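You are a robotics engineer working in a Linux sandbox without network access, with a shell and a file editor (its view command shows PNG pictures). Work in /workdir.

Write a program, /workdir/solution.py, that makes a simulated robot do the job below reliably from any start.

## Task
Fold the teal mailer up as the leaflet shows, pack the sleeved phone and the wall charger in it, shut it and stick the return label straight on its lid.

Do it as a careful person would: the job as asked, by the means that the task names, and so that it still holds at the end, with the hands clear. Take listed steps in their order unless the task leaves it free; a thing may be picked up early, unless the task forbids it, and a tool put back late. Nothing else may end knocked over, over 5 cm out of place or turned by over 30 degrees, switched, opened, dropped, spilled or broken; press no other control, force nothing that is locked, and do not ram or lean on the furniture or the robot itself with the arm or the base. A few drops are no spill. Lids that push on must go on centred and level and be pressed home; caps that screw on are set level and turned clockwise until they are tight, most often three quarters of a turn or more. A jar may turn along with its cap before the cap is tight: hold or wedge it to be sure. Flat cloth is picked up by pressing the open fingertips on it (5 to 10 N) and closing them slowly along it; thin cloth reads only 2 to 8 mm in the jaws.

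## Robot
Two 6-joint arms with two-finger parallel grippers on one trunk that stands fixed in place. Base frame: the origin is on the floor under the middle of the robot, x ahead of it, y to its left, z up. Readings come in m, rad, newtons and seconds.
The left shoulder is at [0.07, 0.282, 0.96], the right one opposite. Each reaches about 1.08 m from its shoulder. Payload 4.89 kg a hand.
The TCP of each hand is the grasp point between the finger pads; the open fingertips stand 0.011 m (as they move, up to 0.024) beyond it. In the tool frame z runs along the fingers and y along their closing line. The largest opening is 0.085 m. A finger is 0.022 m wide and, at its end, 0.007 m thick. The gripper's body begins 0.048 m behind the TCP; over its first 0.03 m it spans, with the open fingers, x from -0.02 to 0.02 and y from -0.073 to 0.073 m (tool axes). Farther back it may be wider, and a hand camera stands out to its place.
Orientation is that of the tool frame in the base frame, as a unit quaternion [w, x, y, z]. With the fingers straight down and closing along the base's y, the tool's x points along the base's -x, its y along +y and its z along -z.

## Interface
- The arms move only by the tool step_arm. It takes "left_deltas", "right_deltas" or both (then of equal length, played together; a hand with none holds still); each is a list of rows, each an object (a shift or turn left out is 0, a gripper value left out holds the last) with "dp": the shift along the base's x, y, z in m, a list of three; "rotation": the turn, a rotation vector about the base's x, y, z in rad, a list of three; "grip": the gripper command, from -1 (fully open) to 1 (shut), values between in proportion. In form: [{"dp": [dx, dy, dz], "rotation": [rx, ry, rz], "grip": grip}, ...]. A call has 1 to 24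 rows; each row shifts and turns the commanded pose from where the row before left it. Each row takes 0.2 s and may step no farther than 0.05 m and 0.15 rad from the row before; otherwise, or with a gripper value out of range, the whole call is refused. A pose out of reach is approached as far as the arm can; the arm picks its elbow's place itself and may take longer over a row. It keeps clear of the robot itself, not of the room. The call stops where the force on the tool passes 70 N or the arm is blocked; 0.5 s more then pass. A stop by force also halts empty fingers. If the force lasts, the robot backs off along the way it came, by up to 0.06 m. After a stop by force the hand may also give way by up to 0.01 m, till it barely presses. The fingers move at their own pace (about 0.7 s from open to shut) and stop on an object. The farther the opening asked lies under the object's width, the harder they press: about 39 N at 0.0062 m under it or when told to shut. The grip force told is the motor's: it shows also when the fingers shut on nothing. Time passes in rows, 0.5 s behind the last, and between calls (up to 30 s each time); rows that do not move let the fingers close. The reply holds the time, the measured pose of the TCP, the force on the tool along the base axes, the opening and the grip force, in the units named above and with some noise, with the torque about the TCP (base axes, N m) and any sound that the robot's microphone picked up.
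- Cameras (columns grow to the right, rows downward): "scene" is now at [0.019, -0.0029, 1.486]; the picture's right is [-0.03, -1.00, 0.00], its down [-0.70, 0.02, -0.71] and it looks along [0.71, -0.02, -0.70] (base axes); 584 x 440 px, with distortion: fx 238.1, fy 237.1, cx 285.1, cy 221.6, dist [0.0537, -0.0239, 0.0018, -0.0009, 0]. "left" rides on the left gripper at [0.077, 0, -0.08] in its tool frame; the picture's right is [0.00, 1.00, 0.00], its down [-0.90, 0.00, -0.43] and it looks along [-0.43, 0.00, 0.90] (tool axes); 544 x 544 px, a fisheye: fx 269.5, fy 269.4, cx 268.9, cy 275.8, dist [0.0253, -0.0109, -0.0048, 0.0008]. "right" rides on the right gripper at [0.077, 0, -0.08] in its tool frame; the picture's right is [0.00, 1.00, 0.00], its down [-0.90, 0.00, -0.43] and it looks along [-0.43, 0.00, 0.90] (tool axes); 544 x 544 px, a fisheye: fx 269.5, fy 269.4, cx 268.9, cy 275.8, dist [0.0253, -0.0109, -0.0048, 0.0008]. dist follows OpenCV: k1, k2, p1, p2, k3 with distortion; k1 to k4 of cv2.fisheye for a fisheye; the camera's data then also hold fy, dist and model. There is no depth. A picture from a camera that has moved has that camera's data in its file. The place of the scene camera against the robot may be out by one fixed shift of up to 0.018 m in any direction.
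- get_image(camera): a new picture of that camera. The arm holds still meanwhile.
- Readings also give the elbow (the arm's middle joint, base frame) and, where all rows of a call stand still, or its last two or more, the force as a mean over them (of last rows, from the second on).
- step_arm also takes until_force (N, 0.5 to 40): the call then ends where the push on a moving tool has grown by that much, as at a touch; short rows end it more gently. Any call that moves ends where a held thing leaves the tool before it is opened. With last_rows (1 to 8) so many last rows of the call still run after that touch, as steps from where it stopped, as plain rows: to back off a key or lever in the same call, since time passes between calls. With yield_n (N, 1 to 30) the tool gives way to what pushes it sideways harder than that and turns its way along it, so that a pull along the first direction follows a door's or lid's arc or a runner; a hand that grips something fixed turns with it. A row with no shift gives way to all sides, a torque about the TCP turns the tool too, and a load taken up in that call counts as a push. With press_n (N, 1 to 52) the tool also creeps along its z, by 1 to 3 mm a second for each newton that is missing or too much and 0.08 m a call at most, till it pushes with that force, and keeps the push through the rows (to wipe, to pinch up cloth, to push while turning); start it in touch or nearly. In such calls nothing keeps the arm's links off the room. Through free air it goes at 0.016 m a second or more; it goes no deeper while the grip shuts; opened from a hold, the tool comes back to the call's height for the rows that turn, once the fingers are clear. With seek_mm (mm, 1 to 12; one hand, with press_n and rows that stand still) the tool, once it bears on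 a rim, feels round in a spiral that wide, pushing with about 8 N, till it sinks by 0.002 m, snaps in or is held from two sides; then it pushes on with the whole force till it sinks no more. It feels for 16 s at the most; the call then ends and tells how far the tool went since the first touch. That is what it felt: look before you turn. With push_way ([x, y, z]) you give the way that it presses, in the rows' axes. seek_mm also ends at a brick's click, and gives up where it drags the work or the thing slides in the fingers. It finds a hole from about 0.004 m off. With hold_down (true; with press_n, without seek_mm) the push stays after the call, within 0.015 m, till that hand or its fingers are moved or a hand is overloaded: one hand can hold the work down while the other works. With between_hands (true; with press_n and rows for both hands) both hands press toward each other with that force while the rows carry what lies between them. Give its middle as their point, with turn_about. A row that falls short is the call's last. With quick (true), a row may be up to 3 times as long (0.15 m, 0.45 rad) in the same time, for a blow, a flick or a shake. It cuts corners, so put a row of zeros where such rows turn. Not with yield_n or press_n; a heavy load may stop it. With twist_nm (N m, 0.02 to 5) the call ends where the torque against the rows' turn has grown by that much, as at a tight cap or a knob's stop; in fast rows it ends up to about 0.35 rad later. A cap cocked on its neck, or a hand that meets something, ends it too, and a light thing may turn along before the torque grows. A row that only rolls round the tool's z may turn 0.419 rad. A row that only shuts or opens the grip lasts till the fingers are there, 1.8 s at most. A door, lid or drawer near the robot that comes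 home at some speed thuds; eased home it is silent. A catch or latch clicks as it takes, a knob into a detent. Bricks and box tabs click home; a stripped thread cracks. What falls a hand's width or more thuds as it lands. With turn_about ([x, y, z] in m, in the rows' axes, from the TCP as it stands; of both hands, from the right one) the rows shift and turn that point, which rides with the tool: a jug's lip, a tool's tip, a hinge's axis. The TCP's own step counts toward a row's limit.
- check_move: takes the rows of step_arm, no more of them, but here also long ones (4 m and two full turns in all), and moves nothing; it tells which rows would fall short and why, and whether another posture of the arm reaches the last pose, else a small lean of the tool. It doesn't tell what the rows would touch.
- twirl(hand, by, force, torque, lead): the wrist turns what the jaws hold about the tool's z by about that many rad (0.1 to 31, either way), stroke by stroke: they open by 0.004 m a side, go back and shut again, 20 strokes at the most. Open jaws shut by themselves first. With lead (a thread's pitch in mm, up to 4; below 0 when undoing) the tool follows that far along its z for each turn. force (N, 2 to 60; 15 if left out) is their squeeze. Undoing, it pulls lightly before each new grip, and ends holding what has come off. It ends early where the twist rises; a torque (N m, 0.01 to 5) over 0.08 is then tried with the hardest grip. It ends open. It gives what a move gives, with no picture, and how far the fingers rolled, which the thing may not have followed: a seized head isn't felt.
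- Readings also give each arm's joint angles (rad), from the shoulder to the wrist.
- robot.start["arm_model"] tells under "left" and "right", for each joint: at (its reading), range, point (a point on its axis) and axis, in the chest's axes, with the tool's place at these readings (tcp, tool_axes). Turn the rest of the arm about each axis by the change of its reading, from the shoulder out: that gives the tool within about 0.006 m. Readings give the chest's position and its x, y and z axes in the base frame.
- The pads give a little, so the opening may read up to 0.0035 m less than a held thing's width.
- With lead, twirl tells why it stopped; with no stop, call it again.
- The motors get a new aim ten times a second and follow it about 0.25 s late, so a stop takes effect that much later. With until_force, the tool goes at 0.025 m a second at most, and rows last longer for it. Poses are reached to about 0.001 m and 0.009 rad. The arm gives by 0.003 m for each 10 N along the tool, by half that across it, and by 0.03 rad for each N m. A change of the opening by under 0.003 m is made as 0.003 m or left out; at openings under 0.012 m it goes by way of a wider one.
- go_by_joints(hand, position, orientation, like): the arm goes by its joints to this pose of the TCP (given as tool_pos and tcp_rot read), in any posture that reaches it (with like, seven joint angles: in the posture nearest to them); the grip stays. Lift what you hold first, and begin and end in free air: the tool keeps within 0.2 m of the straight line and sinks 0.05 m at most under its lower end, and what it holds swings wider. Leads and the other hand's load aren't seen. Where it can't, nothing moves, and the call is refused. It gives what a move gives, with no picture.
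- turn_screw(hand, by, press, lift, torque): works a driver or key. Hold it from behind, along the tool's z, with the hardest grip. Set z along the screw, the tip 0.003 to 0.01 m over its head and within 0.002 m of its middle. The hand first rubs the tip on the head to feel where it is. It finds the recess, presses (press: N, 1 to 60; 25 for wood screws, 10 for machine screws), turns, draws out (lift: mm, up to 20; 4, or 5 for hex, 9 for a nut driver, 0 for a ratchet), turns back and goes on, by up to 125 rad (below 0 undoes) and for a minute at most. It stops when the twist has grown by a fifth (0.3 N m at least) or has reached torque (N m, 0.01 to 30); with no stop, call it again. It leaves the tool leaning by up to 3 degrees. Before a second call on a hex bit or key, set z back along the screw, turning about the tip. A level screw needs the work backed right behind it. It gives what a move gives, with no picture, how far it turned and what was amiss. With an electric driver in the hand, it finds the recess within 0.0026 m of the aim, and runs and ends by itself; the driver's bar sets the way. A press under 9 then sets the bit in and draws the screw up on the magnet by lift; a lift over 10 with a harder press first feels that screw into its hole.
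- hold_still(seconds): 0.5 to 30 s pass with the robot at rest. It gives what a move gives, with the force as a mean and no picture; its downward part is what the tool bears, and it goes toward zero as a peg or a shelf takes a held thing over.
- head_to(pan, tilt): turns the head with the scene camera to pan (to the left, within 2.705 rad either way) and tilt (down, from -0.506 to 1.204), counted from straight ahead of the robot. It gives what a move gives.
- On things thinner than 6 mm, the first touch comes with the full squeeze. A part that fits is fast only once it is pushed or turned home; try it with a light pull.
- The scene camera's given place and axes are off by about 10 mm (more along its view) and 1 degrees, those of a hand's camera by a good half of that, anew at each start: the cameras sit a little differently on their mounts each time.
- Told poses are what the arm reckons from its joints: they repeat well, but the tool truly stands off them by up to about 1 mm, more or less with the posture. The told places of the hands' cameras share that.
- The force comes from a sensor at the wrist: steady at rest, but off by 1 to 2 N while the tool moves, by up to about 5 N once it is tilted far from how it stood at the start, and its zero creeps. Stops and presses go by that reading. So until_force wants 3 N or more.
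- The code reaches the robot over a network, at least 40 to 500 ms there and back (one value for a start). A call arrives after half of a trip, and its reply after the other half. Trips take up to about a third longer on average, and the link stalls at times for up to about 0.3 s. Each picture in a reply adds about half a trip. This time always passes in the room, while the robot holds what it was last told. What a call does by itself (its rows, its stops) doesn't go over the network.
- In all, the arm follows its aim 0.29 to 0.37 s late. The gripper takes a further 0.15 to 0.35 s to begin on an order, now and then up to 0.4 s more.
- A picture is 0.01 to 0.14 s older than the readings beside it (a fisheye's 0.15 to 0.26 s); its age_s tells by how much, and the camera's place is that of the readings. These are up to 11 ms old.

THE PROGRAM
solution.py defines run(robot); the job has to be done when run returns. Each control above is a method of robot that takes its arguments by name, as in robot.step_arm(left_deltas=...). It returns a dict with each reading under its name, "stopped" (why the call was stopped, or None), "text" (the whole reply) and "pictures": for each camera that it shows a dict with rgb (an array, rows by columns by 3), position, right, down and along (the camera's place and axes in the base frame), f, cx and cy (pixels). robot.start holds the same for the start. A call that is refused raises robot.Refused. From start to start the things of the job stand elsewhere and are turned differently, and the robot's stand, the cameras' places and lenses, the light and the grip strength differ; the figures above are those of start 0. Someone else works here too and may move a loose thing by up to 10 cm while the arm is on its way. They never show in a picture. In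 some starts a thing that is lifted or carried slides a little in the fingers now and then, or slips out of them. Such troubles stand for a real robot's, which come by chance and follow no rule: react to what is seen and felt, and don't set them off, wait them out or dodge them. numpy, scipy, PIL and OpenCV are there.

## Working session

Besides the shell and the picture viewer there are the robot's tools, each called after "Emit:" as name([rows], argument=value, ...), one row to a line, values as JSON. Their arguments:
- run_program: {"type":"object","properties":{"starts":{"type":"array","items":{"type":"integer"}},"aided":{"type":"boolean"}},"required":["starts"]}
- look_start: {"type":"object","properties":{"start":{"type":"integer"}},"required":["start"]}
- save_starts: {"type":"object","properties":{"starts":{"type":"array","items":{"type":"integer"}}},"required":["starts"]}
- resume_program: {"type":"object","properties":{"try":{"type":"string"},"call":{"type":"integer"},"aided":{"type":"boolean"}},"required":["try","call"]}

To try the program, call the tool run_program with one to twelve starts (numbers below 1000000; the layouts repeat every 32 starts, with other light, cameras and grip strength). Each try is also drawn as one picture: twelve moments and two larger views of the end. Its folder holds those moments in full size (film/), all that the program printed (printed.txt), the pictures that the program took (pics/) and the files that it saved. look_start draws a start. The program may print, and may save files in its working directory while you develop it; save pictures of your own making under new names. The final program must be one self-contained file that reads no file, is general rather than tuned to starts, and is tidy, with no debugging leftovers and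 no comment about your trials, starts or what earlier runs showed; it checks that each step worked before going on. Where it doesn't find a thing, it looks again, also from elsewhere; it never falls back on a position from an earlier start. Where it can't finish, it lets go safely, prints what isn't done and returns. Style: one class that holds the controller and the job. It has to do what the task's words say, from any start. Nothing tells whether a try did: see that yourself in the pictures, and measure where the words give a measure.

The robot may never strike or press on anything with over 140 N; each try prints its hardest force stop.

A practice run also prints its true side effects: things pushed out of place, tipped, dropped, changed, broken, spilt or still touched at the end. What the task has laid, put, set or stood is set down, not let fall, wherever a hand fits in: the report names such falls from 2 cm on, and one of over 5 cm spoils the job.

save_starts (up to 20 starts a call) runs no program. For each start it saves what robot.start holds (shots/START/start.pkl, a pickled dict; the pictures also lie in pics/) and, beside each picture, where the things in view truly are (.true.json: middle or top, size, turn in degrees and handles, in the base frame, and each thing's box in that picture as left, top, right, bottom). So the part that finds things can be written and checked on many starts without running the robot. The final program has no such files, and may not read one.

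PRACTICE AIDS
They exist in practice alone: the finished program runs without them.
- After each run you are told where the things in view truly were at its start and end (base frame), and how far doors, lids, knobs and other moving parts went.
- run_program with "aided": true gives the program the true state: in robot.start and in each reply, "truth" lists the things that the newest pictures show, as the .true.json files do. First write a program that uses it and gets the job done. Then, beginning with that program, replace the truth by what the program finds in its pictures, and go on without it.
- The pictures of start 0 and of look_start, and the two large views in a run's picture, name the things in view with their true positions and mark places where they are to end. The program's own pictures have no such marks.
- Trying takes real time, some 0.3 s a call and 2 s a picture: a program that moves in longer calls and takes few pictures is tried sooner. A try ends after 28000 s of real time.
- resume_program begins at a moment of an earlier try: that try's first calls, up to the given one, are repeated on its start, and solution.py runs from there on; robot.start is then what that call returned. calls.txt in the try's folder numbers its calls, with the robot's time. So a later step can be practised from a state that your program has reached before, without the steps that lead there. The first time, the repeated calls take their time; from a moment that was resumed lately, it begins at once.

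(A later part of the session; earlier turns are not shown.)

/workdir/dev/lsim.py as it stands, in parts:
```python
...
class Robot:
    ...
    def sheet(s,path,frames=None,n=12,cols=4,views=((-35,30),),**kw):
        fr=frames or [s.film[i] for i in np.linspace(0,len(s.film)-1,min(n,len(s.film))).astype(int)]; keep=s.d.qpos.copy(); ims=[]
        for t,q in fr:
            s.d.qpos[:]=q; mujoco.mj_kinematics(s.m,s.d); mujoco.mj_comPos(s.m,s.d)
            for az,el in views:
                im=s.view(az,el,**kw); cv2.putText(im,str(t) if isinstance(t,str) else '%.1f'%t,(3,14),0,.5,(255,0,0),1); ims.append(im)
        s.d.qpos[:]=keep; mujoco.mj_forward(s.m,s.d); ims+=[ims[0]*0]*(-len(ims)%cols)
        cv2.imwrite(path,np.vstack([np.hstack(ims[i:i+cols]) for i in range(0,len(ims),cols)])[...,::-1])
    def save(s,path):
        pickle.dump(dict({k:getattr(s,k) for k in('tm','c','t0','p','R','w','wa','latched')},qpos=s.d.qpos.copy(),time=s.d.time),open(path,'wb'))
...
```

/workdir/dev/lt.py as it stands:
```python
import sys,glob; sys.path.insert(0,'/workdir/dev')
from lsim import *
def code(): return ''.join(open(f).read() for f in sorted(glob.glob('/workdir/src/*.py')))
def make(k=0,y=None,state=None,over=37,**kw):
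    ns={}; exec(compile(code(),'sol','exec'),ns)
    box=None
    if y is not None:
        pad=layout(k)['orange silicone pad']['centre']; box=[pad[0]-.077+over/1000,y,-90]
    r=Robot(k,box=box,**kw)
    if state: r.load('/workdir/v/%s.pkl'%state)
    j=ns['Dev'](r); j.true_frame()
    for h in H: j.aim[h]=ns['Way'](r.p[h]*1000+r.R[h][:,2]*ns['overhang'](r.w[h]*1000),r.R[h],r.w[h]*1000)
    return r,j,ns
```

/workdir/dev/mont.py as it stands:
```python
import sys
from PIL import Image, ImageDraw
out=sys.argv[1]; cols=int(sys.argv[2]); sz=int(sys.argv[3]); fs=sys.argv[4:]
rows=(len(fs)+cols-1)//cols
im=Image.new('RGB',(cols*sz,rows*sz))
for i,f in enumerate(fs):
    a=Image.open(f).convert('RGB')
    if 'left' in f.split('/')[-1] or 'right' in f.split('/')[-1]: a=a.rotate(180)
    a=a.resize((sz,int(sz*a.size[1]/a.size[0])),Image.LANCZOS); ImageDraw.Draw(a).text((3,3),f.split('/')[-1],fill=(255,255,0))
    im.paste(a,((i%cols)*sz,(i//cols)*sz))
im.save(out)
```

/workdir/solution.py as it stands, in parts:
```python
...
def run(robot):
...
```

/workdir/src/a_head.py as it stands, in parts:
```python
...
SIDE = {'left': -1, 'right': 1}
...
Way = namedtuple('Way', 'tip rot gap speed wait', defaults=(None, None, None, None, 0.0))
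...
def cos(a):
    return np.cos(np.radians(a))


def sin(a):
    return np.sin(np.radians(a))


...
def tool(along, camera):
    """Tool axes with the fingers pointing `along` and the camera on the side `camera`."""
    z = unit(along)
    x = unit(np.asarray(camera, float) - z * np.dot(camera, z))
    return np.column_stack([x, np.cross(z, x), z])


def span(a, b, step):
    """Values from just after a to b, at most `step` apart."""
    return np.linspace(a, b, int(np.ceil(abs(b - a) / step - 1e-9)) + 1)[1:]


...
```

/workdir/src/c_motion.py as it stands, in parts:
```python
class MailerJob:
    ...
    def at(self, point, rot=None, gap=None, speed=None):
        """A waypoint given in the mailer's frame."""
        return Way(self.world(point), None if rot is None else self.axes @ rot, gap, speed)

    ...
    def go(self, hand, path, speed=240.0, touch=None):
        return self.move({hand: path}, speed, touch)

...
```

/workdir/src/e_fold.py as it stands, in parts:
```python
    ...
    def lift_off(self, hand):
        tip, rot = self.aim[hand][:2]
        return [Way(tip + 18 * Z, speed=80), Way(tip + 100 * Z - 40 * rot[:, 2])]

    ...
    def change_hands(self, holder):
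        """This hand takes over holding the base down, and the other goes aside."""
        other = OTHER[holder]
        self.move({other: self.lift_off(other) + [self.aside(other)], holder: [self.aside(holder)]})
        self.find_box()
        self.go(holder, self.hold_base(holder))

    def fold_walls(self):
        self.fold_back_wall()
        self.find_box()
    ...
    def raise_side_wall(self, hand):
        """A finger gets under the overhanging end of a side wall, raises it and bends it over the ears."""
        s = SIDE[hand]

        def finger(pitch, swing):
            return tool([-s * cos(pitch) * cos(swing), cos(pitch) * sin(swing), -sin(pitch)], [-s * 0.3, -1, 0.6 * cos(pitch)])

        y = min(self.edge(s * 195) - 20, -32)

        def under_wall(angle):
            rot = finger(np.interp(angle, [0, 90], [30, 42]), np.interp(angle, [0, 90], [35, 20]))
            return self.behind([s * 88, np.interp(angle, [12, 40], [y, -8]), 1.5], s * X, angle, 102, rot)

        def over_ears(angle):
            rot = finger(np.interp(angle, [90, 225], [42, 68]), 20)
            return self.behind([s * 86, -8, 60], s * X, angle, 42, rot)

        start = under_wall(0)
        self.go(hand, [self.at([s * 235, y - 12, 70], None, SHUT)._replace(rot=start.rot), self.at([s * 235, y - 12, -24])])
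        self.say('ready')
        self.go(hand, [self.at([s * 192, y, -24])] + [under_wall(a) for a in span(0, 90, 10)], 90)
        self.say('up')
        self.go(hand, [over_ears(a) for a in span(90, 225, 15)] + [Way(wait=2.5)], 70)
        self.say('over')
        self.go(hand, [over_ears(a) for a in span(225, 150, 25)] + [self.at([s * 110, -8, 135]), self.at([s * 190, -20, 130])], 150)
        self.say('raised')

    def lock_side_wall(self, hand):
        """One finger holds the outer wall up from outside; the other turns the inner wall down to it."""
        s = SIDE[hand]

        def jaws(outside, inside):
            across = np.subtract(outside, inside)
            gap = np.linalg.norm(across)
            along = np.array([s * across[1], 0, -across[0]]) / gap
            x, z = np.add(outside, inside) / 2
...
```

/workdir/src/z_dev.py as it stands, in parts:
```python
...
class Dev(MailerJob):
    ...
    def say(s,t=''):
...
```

Emit:
run_program(starts=[7,0,15], aided=true)

```text
start 7: the program ran to its end; ended at 194 s after 100 calls; force stops 0; side effects: none; picture: runs/027_start7/film.png
truly, at the start (base frame, m): teal mailer middle [0.72, -0.083, 0.741], turned -95.0 degrees; sleeved phone middle [0.701, 0.245, 0.748], turned 107.0 degrees; teal mailer inside top [0.724, -0.084, 0.743], turned -95.0 degrees; wall charger middle [0.94, 0.275, 0.751], turned -149.0 degrees; return label middle [0.879, 0.191, 0.793], turned -103.0 degrees; teal mailer right inner wall middle [0.704, -0.264, 0.741], turned to 0.0 degrees (shut 90.0, open 0.0); teal mailer right wall top middle [0.707, -0.233, 0.741], turned to 0.0 degrees (shut 90.0, open 0.0); teal mailer right outer wall middle [0.709, -0.2, 0.741], turned to -0.0 degrees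 (shut 90.0, open 0.0); teal mailer right front ear middle [0.63, -0.184, 0.741], turned to -0.0 degrees (shut 90.0, open 0.0); teal mailer right back ear middle [0.79, -0.198, 0.741], turned to 0.0 degrees (shut 90.0, open 0.0); orange silicone pad middle [0.657, 0.423, 0.753], turned -90.0 degrees; pressure plate middle [0.745, 0.423, 0.755], turned -90.0 degrees; brass thumb nut middle [0.667, 0.524, 0.748], turned -90.0 degrees; grey press parts mat middle [0.761, 0.423, 0.745], turned -90.0 degrees; teal mailer right lid wing middle [0.872, -0.195, 0.741], turned to 0.0 degrees (shut 90.0, open 0.0); teal mailer front wall middle [0.639, -0.076, 0.741], turned to 0.0 degrees (shut 90.0, open 0.0)
truly, at the end (base frame, m): teal mailer middle [0.597, -0.12, 0.741], turned -90.0 degrees; sleeved phone middle [0.701, 0.245, 0.748], turned 107.0 degrees; teal mailer inside top [0.601, -0.12, 0.743], turned -90.0 degrees; return label middle [0.879, 0.191, 0.793], turned -103.0 degrees; teal mailer right inner wall middle [0.597, -0.222, 0.811], turned to 62.9 degrees (shut 90.0, open 0.0); teal mailer left inner wall middle [0.596, -0.022, 0.811], turned to 62.6 degrees (shut 90.0, open 0.0); teal mailer left wall top middle [0.596, 0.002, 0.792], turned to 30.0 degrees (shut 90.0, open 0.0); teal mailer right wall top middle [0.597, -0.245, 0.791], turned to 29.3 degrees (shut 90.0, open 0.0); teal mailer right lid wing middle [0.691, -0.218, 0.843], turned to 9.3 degrees (shut 90.0, open 0.0); teal mailer left lid wing middle [0.693, -0.022, 0.841], turned to 0.0 degrees (shut 90.0, open 0.0); teal mailer left outer wall middle [0.596, -0.015, 0.765], turned to 54.7 degrees (shut 90.0, open 0.0); teal mailer right outer wall middle [0.597, -0.227, 0.765], turned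 to 52.0 degrees (shut 90.0, open 0.0); teal mailer right front ear middle [0.555, -0.207, 0.776], turned to 85.6 degrees (shut 90.0, open 0.0); teal mailer left front ear middle [0.555, -0.034, 0.776], turned to 85.6 degrees (shut 90.0, open 0.0); teal mailer left back ear middle [0.639, -0.034, 0.776], turned to 85.9 degrees (shut 90.0, open 0.0); teal mailer right back ear middle [0.64, -0.207, 0.776], turned to 85.9 degrees (shut 90.0, open 0.0)
truly, parts that move: teal mailer right inner wall turns from 90 (shut) to 0 (open) degrees: 0 at the start, 0 to 111 on the way, 62.9 at the end; teal mailer right wall top turns from 90 (shut) to 0 (open) degrees: 0 at the start, 0 to 53 on the way, 29.3 at the end; teal mailer right outer wall turns from 90 (shut) to 0 (open) degrees: -0 at the start, -0 to 99.3 on the way, 52 at the end; teal mailer right front ear turns from 90 (shut) to 0 (open) degrees: -0 at the start, -3.5 to 160 on the way, 85.6 at the end; teal mailer right back ear turns from 90 (shut) to 0 (open) degrees: 0 at the start, 0 to 155.3 on the way, 85.9 at the end; teal mailer right lid wing turns from 90 (shut) to 0 (open) degrees: 0 at the start, 0 to 21.8 on the way, 9.3 at the end; teal mailer front wall turns from 90 (shut) to 0 (open) degrees: 0 at the start, -0.6 to 136.3 on the way, 67.5 at the end; teal mailer left outer wall turns from 90 (shut) to 0 (open) degrees: -0 at the start, -0 to 99 on the way, 54.7 at the end
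 0)w0 r(22 24 5)F(1 -1 22)w0
 99.3 #40 over: rBE=155 box(0 0 y0 t0) l(-20 5 7)F(-3 -4 21)w0 r(56 36 24)F(1 1 -2)w0
107.3 #42 over: rFE=160 rBE=86 F=70 box(0 0 y0 t0) l(-20 5 7)F(-3 -3 22)w0 r(56 -36 24)F(1 3 -1)w0
109.1 #43 ears: rFE=90 box(0 0 y0 t0) l(-20 5 7)F(-3 -3 22)w0 r(150 -20 50)F(0 2 -2)w0
112.0 #45 ready:  box(0 0 y0 t0) l(-20 5 7)F(-3 -3 22)w0 r(235 -49 -24)F(1 3 -2)w0
116.9 #48 up: rI=6 rT=7 rO=84 box(0 1 y0 t0) l(-20 5 6)F(-2 -2 22)w0 r(99 -9 104)F(1 1 -2)w0
122.7 #49 over: rI=54 rT=53 rO=99 rFE=124 rBE=114 B=65 box(0 1 y0 t0) l(-20 5 6)F(-0 0 19)w0 r(44 -9 55)F(-13 -10 41)w0
125.3 #50 raised: rI=28 rT=29 rO=54 rFE=90 rBE=86 box(0 1 y0 t0) l(-20 5 6)F(-2 -2 21)w0 r(190 -21 130)F(0 2 -1)w0
128.1 #54 straddle:  box(1 -0 y0 t0) l(-20 4 6)F(-1 -2 21)w0 r(103 -4 70)F(1 2 -2)w85
130.3 #55 raised: rT=28 rO=92 rFE=95 rBE=94 box(1 -0 y0 t0) l(-20 4 6)F(-2 -2 21)w0 r(68 -4 81)F(3 3 -3)w85
133.8 #58 half: rI=74 rT=51 rO=93 rFE=102 rBE=100 F=69 box(1 -0 y0 t0) l(-20 5 6)F(-1 -2 21)w0 r(68 -4 40)F(-0 1 2)w44
136.8 #61 down: rI=109 rT=45 rO=89 rFE=89 rBE=89 F=68 box(1 -0 y0 t0) l(-20 4 6)F(-0 -1 20)w0 r(78 -4 30)F(-8 -4 20)w25
139.6 #64 shut: rI=111 rT=42 box(2 -0 y0 t0) l(-19 5 7)F(2 -0 20)w0 r(79 -3 30)F(-20 -0 23)w26
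144.3 #68 locked: rI=63 rT=29 rFE=86 rBE=86 F=69 box(2 -0 y0 t0) l(-18 4 7)F(1 -1 20)w0 r(88 -33 126)F(0 0 -0)w30
156.2 #73 ready: rO=52 box(0 1 y0 t0) l(-235 -48 -23)F(-1 2 1)w0 r(20 3 7)F(0 -6 25)w0
162.1 #76 up: lO=83 lT=6 lI=6 box(0 1 y0 t0) l(-99 -7 104)F(-1 1 0)w0 r(20 3 7)F(0 -6 26)w0
167.9 #77 over: F=68 lO=99 lT=56 lI=50 lBE=114 lFE=118 B=66 box(0 1 y0 t0) l(-44 -8 55)F(10 -7 33)w0 r(20 3 7)F(-1 -4 24)w0
170.5 #78 raised: lO=54 lT=30 lI=25 lBE=86 lFE=90 box(0 1 y0 t0) l(-190 -20 130)F(-0 1 -0)w0 r(20 3 7)F(0 -5 25)w0
173.3 #82 straddle:  box(0 0 y0 t0) l(-103 -2 70)F(0 1 1)w85 r(20 2 7)F(-0 -5 25)w0
175.4 #83 raised: lO=91 lT=29 lI=24 lBE=92 lFE=93 box(0 0 y0 t0) l(-67 -3 81)F(-3 1 -0)w85 r(20 2 6)F(-0 -5 26)w0
178.3 #86 half: lO=93 lT=53 lI=72 lBE=101 lFE=102 box(0 0 y0 t0) l(-68 -2 41)F(0 1 3)w43 r(20 2 6)F(-0 -4 25)w0
181.1 #89 down: F=67 lO=89 lT=46 lI=107 lBE=89 lFE=89 box(0 0 y0 t0) l(-78 -2 31)F(6 -1 21)w26 r(20 2 6)F(-0 -4 25)w0
183.9 #92 shut: lT=42 lI=111 box(0 0 y0 t0) l(-78 -2 31)F(18 -2 20)w25 r(20 3 6)F(-2 -3 25)w0
188.6 #96 locked: F=68 lT=30 lI=63 lBE=86 lFE=86 box(0 0 y0 t0) l(-87 -32 126)F(-0 1 -1)w30 r(20 3 6)F(-2 -3 25)w0
193.6 #100 end: lO=55 box(0 0 y0 t0) l(-170 -10 170)F(0 0 -1)w0 r(170 -12 170)F(-0 1 -1)w0

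start 0: the program ran to its end; ended at 175 s after 95 calls; force stops 0; side effects: none; picture: runs/027_start0/film.png
truly, at the start (base frame, m): teal mailer middle [0.759, -0.109, 0.741], turned -109.0 degrees; sleeved phone middle [0.713, 0.157, 0.748], turned 75.0 degrees; teal mailer inside top [0.763, -0.111, 0.743], turned -109.0 degrees; wall charger middle [0.907, 0.265, 0.751], turned -97.0 degrees; return label middle [0.878, 0.15, 0.793], turned -120.0 degrees; teal mailer right front ear middle [0.648, -0.186, 0.741], turned to -0.0 degrees (shut 90.0, open 0.0); teal mailer right inner wall middle [0.701, -0.281, 0.741], turned to 0.0 degrees (shut 90.0, open 0.0); teal mailer right wall top middle [0.711, -0.251, 0.741], turned to 0.0 degrees (shut 90.0, open 0.0); teal mailer right outer wall middle [0.721, -0.221, 0.741], turned to -0.0 degrees (shut 90.0, open 0.0); orange silicone pad middle [0.707, 0.423, 0.753], turned -90.0 degrees; teal mailer right back ear middle [0.8, -0.237, 0.741], turned to 0.0 degrees (shut 90.0, open 0.0); teal mailer front wall middle [0.682, -0.083, 0.741], turned to 0.0 degrees (shut 90.0, open 0.0); pressure plate middle [0.795, 0.423, 0.755], turned -90.0 degrees; grey press parts mat middle [0.811, 0.423, 0.745], turned -90.0 degrees; brass thumb nut middle [0.717, 0.524, 0.748], turned -90.0 degrees; teal mailer back wall middle [0.836, -0.135, 0.741], turned to -0.0 degrees (shut 90.0, open 0.0)
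truly, at the end (base frame, m): teal mailer middle [0.646, -0.15, 0.741], turned -91.0 degrees; sleeved phone middle [0.713, 0.157, 0.748], turned 75.0 degrees; teal mailer inside top [0.65, -0.15, 0.743], turned -91.0 degrees; wall charger middle [0.907, 0.265, 0.751], turned -97.0 degrees; return label middle [0.878, 0.15, 0.793], turned -120.0 degrees; teal mailer right inner wall middle [0.644, -0.252, 0.811], turned to 62.9 degrees (shut 90.0, open 0.0); teal mailer left inner wall middle [0.648, -0.052, 0.81], turned to 63.1 degrees (shut 90.0, open 0.0); teal mailer right wall top middle [0.644, -0.274, 0.791], turned to 29.3 degrees (shut 90.0, open 0.0); teal mailer left wall top middle [0.648, -0.028, 0.792], turned to 31.0 degrees (shut 90.0, open 0.0); teal mailer right lid wing middle [0.739, -0.249, 0.842], turned to 9.5 degrees (shut 90.0, open 0.0); teal mailer left lid wing middle [0.746, -0.054, 0.841], turned to 0.0 degrees (shut 90.0, open 0.0); teal mailer right outer wall middle [0.644, -0.256, 0.765], turned to 52.2 degrees (shut 90.0, open 0.0); teal mailer left outer wall middle [0.648, -0.045, 0.765], turned to 54.8 degrees (shut 90.0, open 0.0); teal mailer right front ear middle [0.602, -0.236, 0.776], turned to 85.5 degrees (shut 90.0, open 0.0); teal mailer left front ear middle [0.605, -0.063, 0.776], turned to 85.5 degrees (shut 90.0, open 0.0); teal mailer right back ear middle [0.688, -0.238, 0.776], turned to 84.6 degrees (shut 90.0, open 0.0)
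truly, parts that move: teal mailer right front ear turns from 90 (shut) to 0 (open) degrees: -0 at the start, -2.5 to 159.2 on the way, 85.5 at the end; teal mailer right inner wall turns from 90 (shut) to 0 (open) degrees: 0 at the start, 0 to 111.5 on the way, 62.9 at the end; teal mailer right wall top turns from 90 (shut) to 0 (open) degrees: 0 at the start, 0 to 51.1 on the way, 29.3 at the end; teal mailer right outer wall turns from 90 (shut) to 0 (open) degrees: -0 at the start, -0 to 99.3 on the way, 52.2 at the end; teal mailer right back ear turns from 90 (shut) to 0 (open) degrees: 0 at the start, 0 to 153.8 on the way, 84.6 at the end; teal mailer front wall turns from 90 (shut) to 0 (open) degrees: 0 at the start, -0.6 to 135.7 on the way, 66.5 at the end; teal mailer back wall turns from 90 (shut) to 0 (open) degrees: -0 at the start, -0.4 to 131.8 on the way, 65.2 at the end; teal mailer left outer wall turns from 90 (shut) to 0 (open) degrees: -0 at the start, -0 to 99.3 on the way, 54.8 at the end
89 box(-0 1 y0 t0) l(-151 -20 50)F(2 -1 1)w0 r(21 25 5)F(1 -0 23)w0
 89.4 #35 over: rBE=154 box(-0 1 y0 t0) l(-20 4 6)F(-2 -5 20)w0 r(56 36 24)F(1 -0 1)w0
 97.1 #37 over: rFE=159 rBE=85 F=68 box(-0 1 y0 t0) l(-20 4 6)F(-2 -4 20)w0 r(56 -36 25)F(-0 1 1)w0
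 98.8 #38 ears: rFE=90 box(-0 1 y0 t0) l(-20 4 6)F(-2 -4 20)w0 r(151 -19 50)F(-1 0 0)w0
101.3 #40 ready:  box(0 0 y0 t0) l(-20 4 6)F(-2 -3 20)w0 r(235 -44 -24)F(-0 1 0)w0
106.0 #43 up: rI=6 rT=7 rO=84 rBE=86 box(-0 1 y1 t0) l(-20 4 7)F(-2 -3 20)w0 r(99 -7 104)F(0 1 1)w0
111.4 #44 over: rFE=118 rI=56 rT=51 rO=99 rBE=113 B=65 box(-0 1 y1 t0) l(-20 4 7)F(0 0 18)w0 r(44 -8 54)F(-12 -9 39)w0
113.9 #45 raised: rFE=90 rI=28 rT=29 rO=54 rBE=85 box(-0 1 y1 t0) l(-20 4 7)F(-2 -3 20)w0 r(190 -20 130)F(-1 1 0)w0
116.4 #49 straddle:  box(0 0 y0 t0) l(-20 4 7)F(-0 -2 20)w0 r(103 -3 70)F(-0 1 1)w85
118.1 #50 raised: rFE=92 rT=28 rO=91 rBE=92 box(0 0 y0 t0) l(-20 4 7)F(-1 -3 20)w0 r(68 -3 81)F(2 0 -1)w85
121.8 #53 half: rFE=102 rI=73 rT=51 rO=93 rBE=100 box(0 0 y0 t0) l(-20 4 7)F(-1 -2 20)w0 r(67 -3 40)F(-0 0 3)w44
124.2 #56 down: rFE=89 rI=109 rT=45 rO=89 rBE=89 F=67 box(0 0 y0 t0) l(-20 4 7)F(0 -1 19)w0 r(78 -2 32)F(-8 -3 27)w24
126.5 #59 shut: rI=112 rT=42 box(0 0 y0 t0) l(-20 4 7)F(2 -0 19)w0 r(79 -3 32)F(-20 -1 28)w24
131.2 #63 locked: rFE=86 rI=63 rT=29 rO=55 rBE=85 F=68 box(1 0 y0 t0) l(-19 3 7)F(1 -1 20)w0 r(86 -32 125)F(-0 0 0)w30
140.8 #68 ready: rO=52 box(0 0 y0 t0) l(-236 -52 -23)F(2 -1 1)w0 r(20 5 6)F(-0 -6 28)w0
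146.5 #71 up: lO=84 lT=6 lI=6 lBE=86 box(0 0 y0 t0) l(-99 -8 104)F(0 -1 1)w0 r(20 5 6)F(-0 -5 28)w0
151.9 #72 over: F=67 B=66 lO=99 lT=58 lI=46 lFE=118 box(0 0 y0 t0) l(-44 -9 55)F(10 -7 33)w0 r(20 5 6)F(-1 -3 26)w0
154.5 #73 raised: lO=54 lT=30 lI=22 lFE=89 box(0 0 y0 t0) l(-190 -20 130)F(2 -1 1)w0 r(20 5 6)F(-0 -5 28)w0
157.1 #77 straddle:  box(0 0 y0 t0) l(-103 -3 70)F(2 -1 1)w85 r(20 5 6)F(-1 -5 28)w0
158.9 #78 raised: lO=91 lFE=92 box(0 0 y0 t0) l(-68 -3 80)F(-1 0 -0)w85 r(20 5 6)F(-1 -5 27)w0
161.7 #81 half: F=66 B=65 lO=94 lT=48 lI=75 lFE=103 box(0 0 y0 t0) l(-67 -2 43)F(1 0 6)w43 r(20 5 6)F(-1 -4 27)w0
164.1 #84 down: lO=89 lT=44 lI=110 lFE=89 box(0 0 y0 t0) l(-78 -2 33)F(4 0 22)w24 r(20 5 6)F(-0 -4 26)w0
166.4 #87 shut: lT=42 lI=112 box(0 0 y0 t0) l(-79 -2 33)F(18 2 21)w24 r(20 5 6)F(-1 -3 27)w0
170.3 #91 locked: lO=55 lT=31 lI=63 lFE=86 box(-0 1 y0 t0) l(-87 -32 126)F(1 0 -1)w30 r(20 5 6)F(-0 -5 28)w0
174.8 #95 end: lBE=85 box(0 0 y0 t0) l(-171 -10 170)F(2 -0 0)w0 r(170 -10 170)F(-1 1 1)w0

start 15: the program ran to its end; ended at 196 s after 110 calls; force stops 0; side effects: none; picture: runs/027_start15/film.png
truly, at the start (base frame, m): teal mailer middle [0.889, -0.292, 0.741], turned 62.0 degrees; sleeved phone middle [0.807, 0.095, 0.748], turned 100.0 degrees; teal mailer inside top [0.885, -0.29, 0.743], turned 62.0 degrees; wall charger middle [0.954, 0.2, 0.751], turned -15.0 degrees; return label middle [0.926, 0.067, 0.793], turned -98.0 degrees; teal mailer left lid wing middle [0.7, -0.301, 0.741], turned to 0.0 degrees (shut 90.0, open 0.0); teal mailer left back ear middle [0.767, -0.349, 0.741], turned to 0.0 degrees (shut 90.0, open 0.0); teal mailer left inner wall middle [0.803, -0.451, 0.741], turned to 0.0 degrees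 (shut 90.0, open 0.0); teal mailer left wall top middle [0.818, -0.424, 0.741], turned to 0.0 degrees (shut 90.0, open 0.0); teal mailer left outer wall middle [0.833, -0.395, 0.741], turned to -0.0 degrees (shut 90.0, open 0.0); teal mailer lid middle [0.747, -0.215, 0.741], turned to -0.0 degrees (shut 90.0, open 0.0); teal mailer back wall middle [0.817, -0.253, 0.741], turned to -0.0 degrees (shut 90.0, open 0.0); teal mailer tuck flap middle [0.68, -0.179, 0.741], turned to -0.0 degrees (shut 90.0, open 0.0); teal mailer left front ear middle [0.908, -0.425, 0.741], turned to -0.0 degrees (shut 90.0, open 0.0); orange silicone pad middle [0.807, 0.323, 0.753], turned -90.0 degrees; teal mailer right lid wing middle [0.793, -0.128, 0.741], turned to 0.0 degrees (shut 90.0, open 0.0)
truly, at the end (base frame, m): teal mailer middle [0.746, -0.222, 0.741], turned -92.0 degrees; sleeved phone middle [0.807, 0.095, 0.748], turned 100.0 degrees; teal mailer inside top [0.75, -0.222, 0.743], turned -92.0 degrees; wall charger middle [0.954, 0.2, 0.751], turned -15.0 degrees; return label middle [0.926, 0.067, 0.793], turned -98.0 degrees; teal mailer right inner wall middle [0.743, -0.325, 0.811], turned to 61.3 degrees (shut 90.0, open 0.0); teal mailer left inner wall middle [0.749, -0.122, 0.812], turned to 61.5 degrees (shut 90.0, open 0.0); teal mailer left wall top middle [0.75, -0.099, 0.792], turned to 29.4 degrees (shut 90.0, open 0.0); teal mailer right wall top middle [0.742, -0.347, 0.79], turned to 28.7 degrees (shut 90.0, open 0.0); teal mailer right lid wing middle [0.839, -0.323, 0.842], turned to 9.4 degrees (shut 90.0, open 0.0); teal mailer left lid wing middle [0.848, -0.127, 0.84], turned to 0.0 degrees (shut 90.0, open 0.0); teal mailer left outer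 wall middle [0.749, -0.116, 0.765], turned to 54.0 degrees (shut 90.0, open 0.0); teal mailer right outer wall middle [0.743, -0.328, 0.764], turned to 51.4 degrees (shut 90.0, open 0.0); teal mailer left front ear middle [0.707, -0.134, 0.776], turned to 85.5 degrees (shut 90.0, open 0.0); teal mailer right front ear middle [0.701, -0.307, 0.776], turned to 85.6 degrees (shut 90.0, open 0.0); teal mailer left back ear middle [0.792, -0.136, 0.776], turned to 85.2 degrees (shut 90.0, open 0.0)
truly, parts that move: teal mailer left lid wing turns from 90 (shut) to 0 (open) degrees: 0 at the start, 0 to 0.2 on the way, 0 at the end; teal mailer left back ear turns from 90 (shut) to 0 (open) degrees: 0 at the start, 0 to 154.4 on the way, 85.2 at the end; teal mailer left inner wall turns from 90 (shut) to 0 (open) degrees: 0 at the start, 0 to 110.4 on the way, 61.5 at the end; teal mailer left wall top turns from 90 (shut) to 0 (open) degrees: 0 at the start, -0.1 to 57.3 on the way, 29.4 at the end; teal mailer left outer wall turns from 90 (shut) to 0 (open) degrees: -0 at the start, -0 to 98.2 on the way, 54 at the end; teal mailer lid turns from 90 (shut) to 0 (open) degrees: -0 at the start, -0 to 5.6 on the way, 0.4 at the end; teal mailer back wall turns from 90 (shut) to 0 (open) degrees: -0 at the start, -0.4 to 131.3 on the way, 64.5 at the end; teal mailer tuck flap turns from 90 (shut) to 0 (open) degrees: -0 at the start, -0 to -0 on the way, 0 at the end
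00.0 #45 ears: lFE=87 box(0 0 y0 t0) l(-150 -20 51)F(2 2 3)w0 r(22 23 4)F(0 1 16)w0
114.5 #50 over: B=63 rBE=153 box(0 0 y0 t0) l(-20 5 6)F(-1 -4 18)w0 r(56 36 24)F(1 -1 0)w0
122.1 #52 over: F=68 rBE=84 rFE=158 box(0 0 y0 t0) l(-20 5 6)F(-1 -2 18)w0 r(56 -36 25)F(-0 1 0)w0
123.8 #53 ears: rFE=89 box(0 0 y0 t0) l(-20 5 6)F(-1 -2 18)w0 r(150 -20 51)F(0 1 -1)w0
126.2 #55 ready:  box(0 0 y0 t0) l(-20 5 6)F(-1 -2 18)w0 r(235 -44 -24)F(0 -0 0)w0
131.0 #58 up: rBE=86 rO=84 rT=7 rI=6 box(0 0 y0 t0) l(-20 5 6)F(-1 -1 18)w0 r(99 -8 104)F(1 -0 0)w0
136.3 #59 over: B=64 rBE=111 rFE=117 rO=99 rT=47 rI=62 box(0 0 y0 t0) l(-20 5 6)F(1 1 16)w0 r(45 -8 53)F(-9 -10 34)w0
138.8 #60 raised: rBE=84 rFE=89 rO=54 rT=28 rI=32 box(0 0 y0 t0) l(-20 5 6)F(0 -1 18)w0 r(190 -20 131)F(-0 0 -0)w0
141.2 #64 straddle:  box(0 0 y0 t0) l(-20 5 6)F(-1 -2 18)w0 r(103 -3 70)F(0 0 0)w85
142.8 #65 raised: rBE=94 rFE=95 rO=92 box(0 0 y0 t0) l(-20 5 6)F(-1 -2 18)w0 r(68 -3 81)F(3 -2 -1)w85
145.6 #68 half: rBE=99 rFE=100 rT=55 rI=68 box(0 0 y0 t0) l(-20 5 6)F(0 -1 18)w0 r(68 -3 41)F(-0 -1 3)w43
147.8 #71 down: F=67 rBE=89 rFE=89 rO=89 rT=47 rI=106 box(0 0 y1 t0) l(-20 5 6)F(-0 -0 17)w0 r(78 -3 30)F(-6 -3 20)w26
150.1 #74 shut: rT=43 rI=110 box(2 0 y1 t0) l(-19 5 6)F(4 0 16)w0 r(79 -2 30)F(-17 -1 21)w25
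153.7 #78 locked: rW=9 F=68 rBE=84 rFE=86 rO=54 rT=29 rI=61 box(2 0 y1 t0) l(-19 5 6)F(3 -0 17)w0 r(86 -33 125)F(-0 -1 -0)w30
163.1 #83 ready: rO=52 box(0 0 y0 t0) l(-236 -52 -23)F(2 2 2)w0 r(20 4 5)F(-1 -6 22)w0
167.8 #86 up: lBE=86 lI=6 lT=7 lO=83 box(0 0 y-1 t0) l(-100 -8 104)F(1 2 2)w0 r(20 5 5)F(-0 -5 22)w0
173.1 #87 over: lI=66 lT=46 lO=98 lFE=113 F=67 box(0 0 y-1 t0) l(-46 -9 54)F(6 -2 27)w0 r(20 5 5)F(-0 -3 21)w0
175.6 #88 raised: lI=34 lT=28 lO=54 lFE=87 box(-0 1 y-1 t0) l(-191 -21 131)F(1 1 1)w0 r(20 4 6)F(1 -4 22)w0
178.0 #92 straddle:  box(0 0 y0 t0) l(-104 -4 71)F(2 2 2)w85 r(20 4 6)F(-0 -4 23)w0
179.7 #93 raised: lO=90 lFE=90 box(0 0 y0 t0) l(-69 -3 81)F(-0 2 1)w85 r(20 4 6)F(-0 -4 22)w0
183.0 #96 half: lI=69 lT=57 lFE=96 box(0 0 y0 t0) l(-69 -4 40)F(-0 1 2)w43 r(20 4 6)F(-0 -4 22)w0
185.5 #99 down: lI=105 lT=47 lO=89 lFE=89 box(0 0 y0 t0) l(-77 -3 29)F(6 0 12)w27 r(20 4 6)F(-0 -3 21)w0
187.7 #102 shut: lI=110 lT=43 rO=51 box(-2 -0 y0 t0) l(-79 -4 29)F(17 2 12)w26 r(19 4 6)F(-3 -3 21)w0
191.9 #106 locked: lI=62 lT=29 lO=54 lFE=86 box(-2 -0 y0 t0) l(-88 -32 127)F(-0 0 0)w30 r(19 4 6)F(-2 -3 21)w0
195.3 #110 end: lBE=85 box(-1 -1 y0 t0) l(-170 -10 171)F(1 1 0)w0 r(170 -10 170)F(-0 0 0)w0
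```

```bash
cd /workdir; ls runs/027_start0/pics/*.png | xargs -n1 basename | tr '\n' ' '; cat runs/027_start0/calls.txt | sed -n 36,70p | tr '\n' ';'; python3 - <<'EOF'
import glob
f=sorted(glob.glob('/workdir/runs/027_start0/pics/*.png'))
r=[x for x in f if 'right' in x][1:]; l=[x for x in f if 'left' in x][1:]
import subprocess
subprocess.run(['python3','/workdir/dev/mont.py','/workdir/v/a.png','3','544',r[1],r[2],r[4],l[1],l[4],r[-1]])
EOF
```

```text
000_left.png 000_right.png 000_scene.png 001_scene.png 008_scene.png 014_scene.png 025_scene.png 031_scene.png 041_scene.png 050_scene.png 054_right.png 055_left.png 059_scene.png 061_right.png 062_left.png 066_right.png 067_left.png 069_right.png 070_left.png 072_right.png 073_left.png 077_right.png 078_left.png 080_scene.png 082_scene.png 086_right.png 087_left.png 091_scene.png 093_right.png 094_left.png 097_right.png 098_left.png 101_right.png 102_left.png 104_right.png 105_left.png 108_right.png 109_left.png 112_right.png 113_left.png 114_scene.png 36 94.9 s step_arm;37 97.1 s step_arm;38 98.8 s step_arm;39 98.9 s get_image;40 101.3 s step_arm;41 106.0 s step_arm;42 106.1 s get_image;43 106.2 s get_image;44 111.4 s step_arm;45 113.9 s step_arm;46 114.0 s get_image;47 116.4 s step_arm;48 116.4 s get_image;49 116.5 s get_image;50 118.1 s step_arm;51 121.8 s step_arm;52 121.9 s get_image;53 122.0 s get_image;54 124.2 s step_arm;55 124.2 s get_image;56 124.3 s get_image;57 126.5 s step_arm;58 126.6 s get_image;59 126.7 s get_image;60 129.8 s step_arm;61 131.2 s step_arm;62 131.2 s get_image;63 131.3 s get_image;64 133.9 s step_arm;65 134.0 s get_image;66 136.8 s step_arm;67 136.8 s get_image;68 140.8 s step_arm;69 146.5 s step_arm;70 146.6 s get_image;
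```

View /workdir/v/a.png

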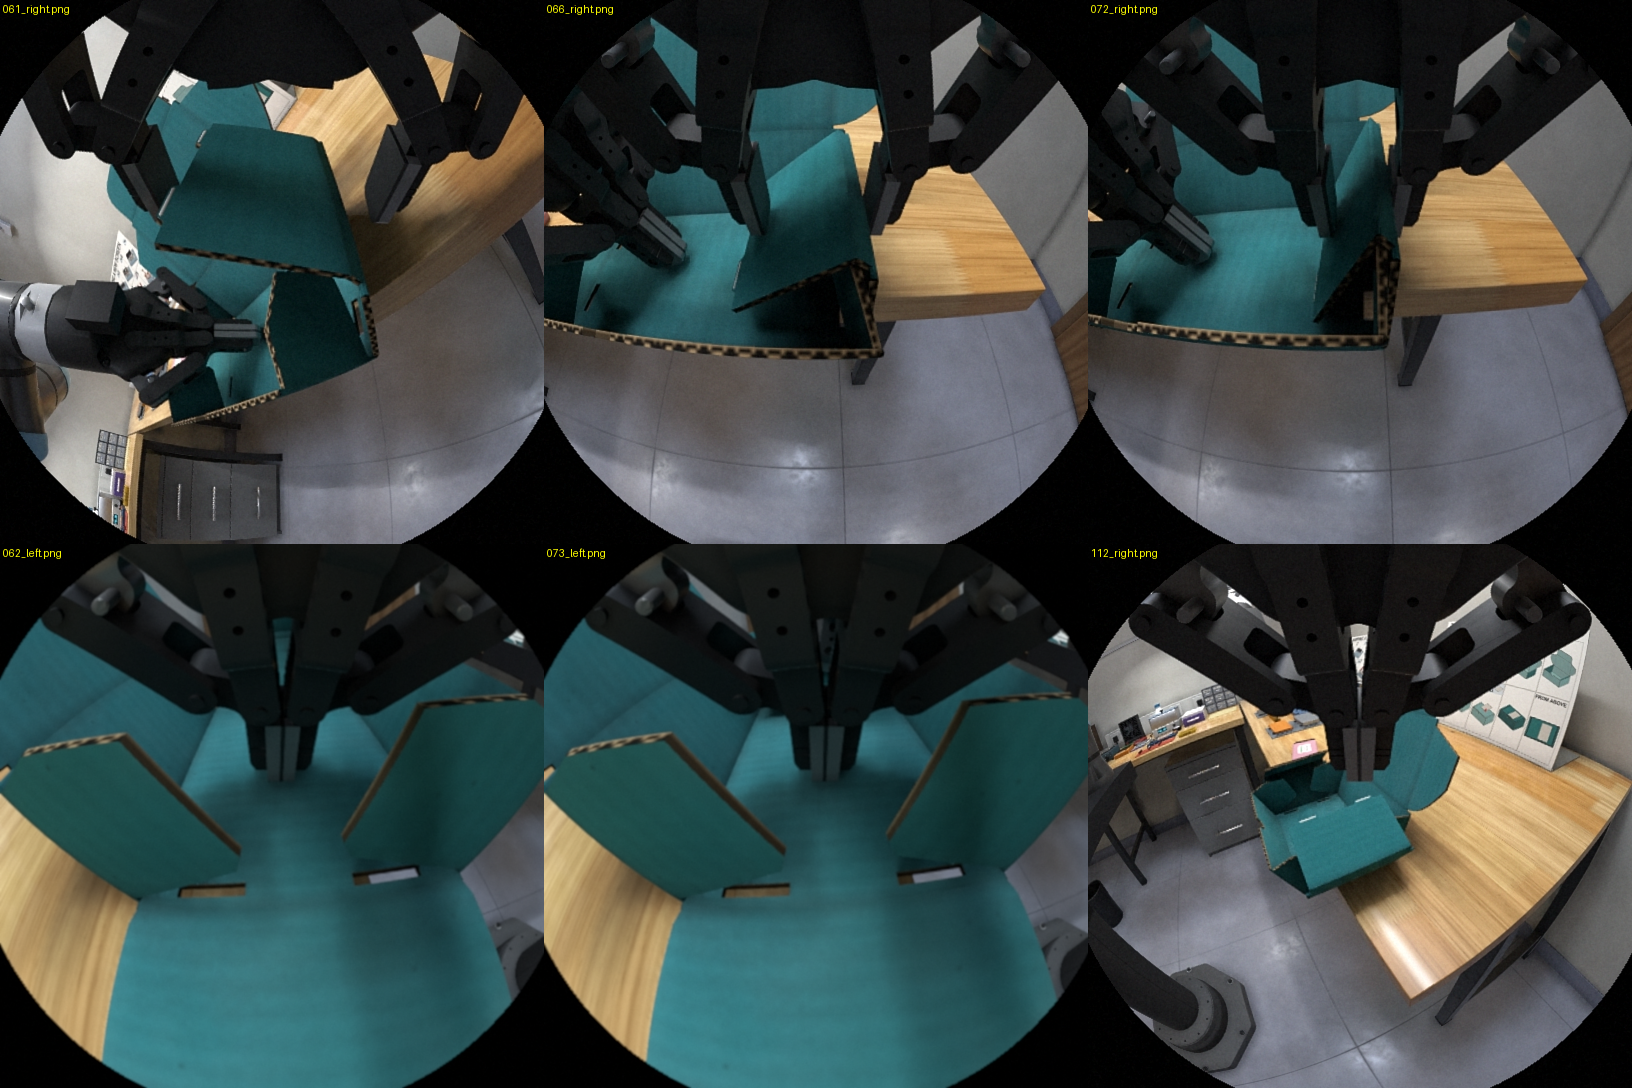

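```bash
cd /workdir
python3 - <<'EOF'
s=open('/workdir/src/e_fold.py').read()
s=s.replace("    def lock_side_wall(self, hand):",'''    def draw_walls_upright(self, hand):
        """The open fingertips press on the tops of two ears and draw them together.

        Until the walls stand upright their ears are too high for a side wall to roll over them.
        """
        s = SIDE[hand]
        rot = tool(-Z, s * X)

        def on_ears(lean, along, sink):
            height = 54.5 - max(along - 25.0, 0.0) * 14.0 / 21.5
            y, z = 52.5 + height * sin(lean) - along * cos(lean), 1.5 + height * cos(lean) + along * sin(lean)
            return self.at([s * 85.5, 0, z - sink], rot, 2 * y - 13.0)

        self.go(hand, self.lift_off(hand) + [on_ears(23, 29, -40), on_ears(23, 29, -6)])
        self.say('above ears')
        self.go(hand, [on_ears(23, 29, 9)], 40)
        self.say('on ears')
        self.go(hand, [on_ears(lean, 29, 10)._replace(speed=15) for lean in span(23, -5, 2.0)])
        self.say('drawn')
        self.go(hand, [on_ears(-5, 33, 11), Way(wait=0.6)])
        self.say('more')
        self.go(hand, [on_ears(0, 33, 10), Way(wait=0.6)])
        self.say('upright')

    def lock_side_wall(self, hand):''')
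s=s.replace("""            self.find_box()
            self.lock_side_wall(hand)
""","""            self.find_box()
            if hand == 'right':
                self.draw_walls_upright('left')
            self.lock_side_wall(hand)
""")
s=s.replace("span(90, 225, 15)] + [Way(wait=2.5)]","span(90, 204, 15)] + [Way(wait=2.5)]").replace("span(225, 150, 25)","span(204, 150, 27)")
open('/workdir/src/e_fold.py','w').write(s)
EOF
cat > dev/t3.py <<'EOF'
from lt import *
import os
if not os.path.exists('/workdir/v/s3.pkl'):
    r,j,ns=make(0,y=-0.15,over=16,setf=0.95)
    def stop(h): r.save('/workdir/v/s3.pkl'); raise SystemExit
    j.draw_walls_upright=stop; j.fold_walls()
r,j,ns=make(0,y=-0.15,over=16,state='s3',setf=0.95)
j.draw_walls_upright('left'); j.lock_side_wall('right')
r.sheet('/workdir/v/a.png',j.frames[:6],cols=4,views=((-15,25),(-80,10)),size=400)
EOF
cd dev; python3 t3.py >/dev/null; python3 t3.py
```

```text
 89.8 #1 above ears: F=73 B=71 lFE=84 lBE=84 rFE=84 rBE=84 rO=51 rT=28 rI=28 rW=2 box(-1 -0 y-0 t0) l(-85 -0 67)F(0 0 0)w79 r(190 -20 130)F(0 0 0)w2
        l.pad-base:18
 90.8 #2 on ears: F=74 B=70 lFE=82 lBE=82 box(-1 -0 y-0 t0) l(-86 1 59)F(-0 0 16)w80 r(190 -20 130)F(0 0 0)w2
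        l.pad-lFE:7 l.pad-lBE:9
 94.2 #3 drawn: F=92 B=71 lBE=84 rFE=89 box(-1 0 y-0 t0) l(-86 -6 52)F(-0 -3 25)w26 r(190 -20 130)F(0 0 0)w2
        l.pad-lFE:24 l.pad-lBE:15 l.drv-lW:1
 95.6 #4 more:  box(-1 0 y-0 t0) l(-86 -3 48)F(0 -1 24)w18 r(190 -20 130)F(0 0 0)w2
        l.pad-lFE:32
 97.0 #5 upright: B=63 lBE=83 box(-1 -0 y-0 t3) l(-86 2 47)F(-0 2 12)w26 r(190 -20 130)F(0 0 0)w2
        l.pad-lFE:19 l.fol-lBE:1
 99.2 #6 straddle: B=60 lFE=81 lBE=82 box(-1 -1 y0 t2) l(-86 3 45)F(-1 3 10)w26 r(104 -3 70)F(0 0 0)w85
        l.pad-lFE:11 l.fol-lBE:1 l.pad-lBE:2
100.6 #7 raised: B=59 rBE=88 rO=87 rT=29 box(-1 -1 y0 t1) l(-86 3 45)F(-1 3 9)w26 r(69 -3 80)F(2 0 0)w85
        l.pad-lFE:10 l.pad-lBE:2 r.pad-rO:2
103.2 #8 half: B=58 lFE=80 lBE=83 rFE=90 rBE=92 rO=89 rT=57 rI=69 box(-2 -2 y1 t1) l(-87 3 45)F(-1 3 8)w26 r(68 -2 41)F(0 0 4)w43
        l.pad-lFE:9 l.pad-lBE:2 r.pad-rO:4 r.pad-rI:3
105.2 #9 down: lFE=79 lBE=82 rBE=89 rT=60 rI=107 box(-2 -2 y1 t0) l(-87 2 44)F(-1 2 8)w26 r(80 -2 25)F(0 -0 9)w18
        l.pad-lFE:9 l.pad-lBE:3 r.pad-rI:9 r.pad-rO:8
   >> sound: a click
107.2 #10 shut: B=57 lFE=75 lBE=80 rT=89 rI=92 box(0 -3 y0 t0) l(-86 2 44)F(-1 2 6)w26 r(86 -3 21)F(2 -1 5)w8
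        l.pad-lFE:8 l.pad-lBE:3 r.pad-rO:14 r.pad-rI:37
109.4 #12 locked: lFE=73 lBE=79 rT=87 rI=90 box(1 -4 y1 t0) l(-87 2 44)F(-1 2 6)w26 r(86 -32 126)F(0 0 0)w30
        l.pad-lFE:7 l.pad-lBE:2 r.pad-rO:9 r.pad-rI:14
```

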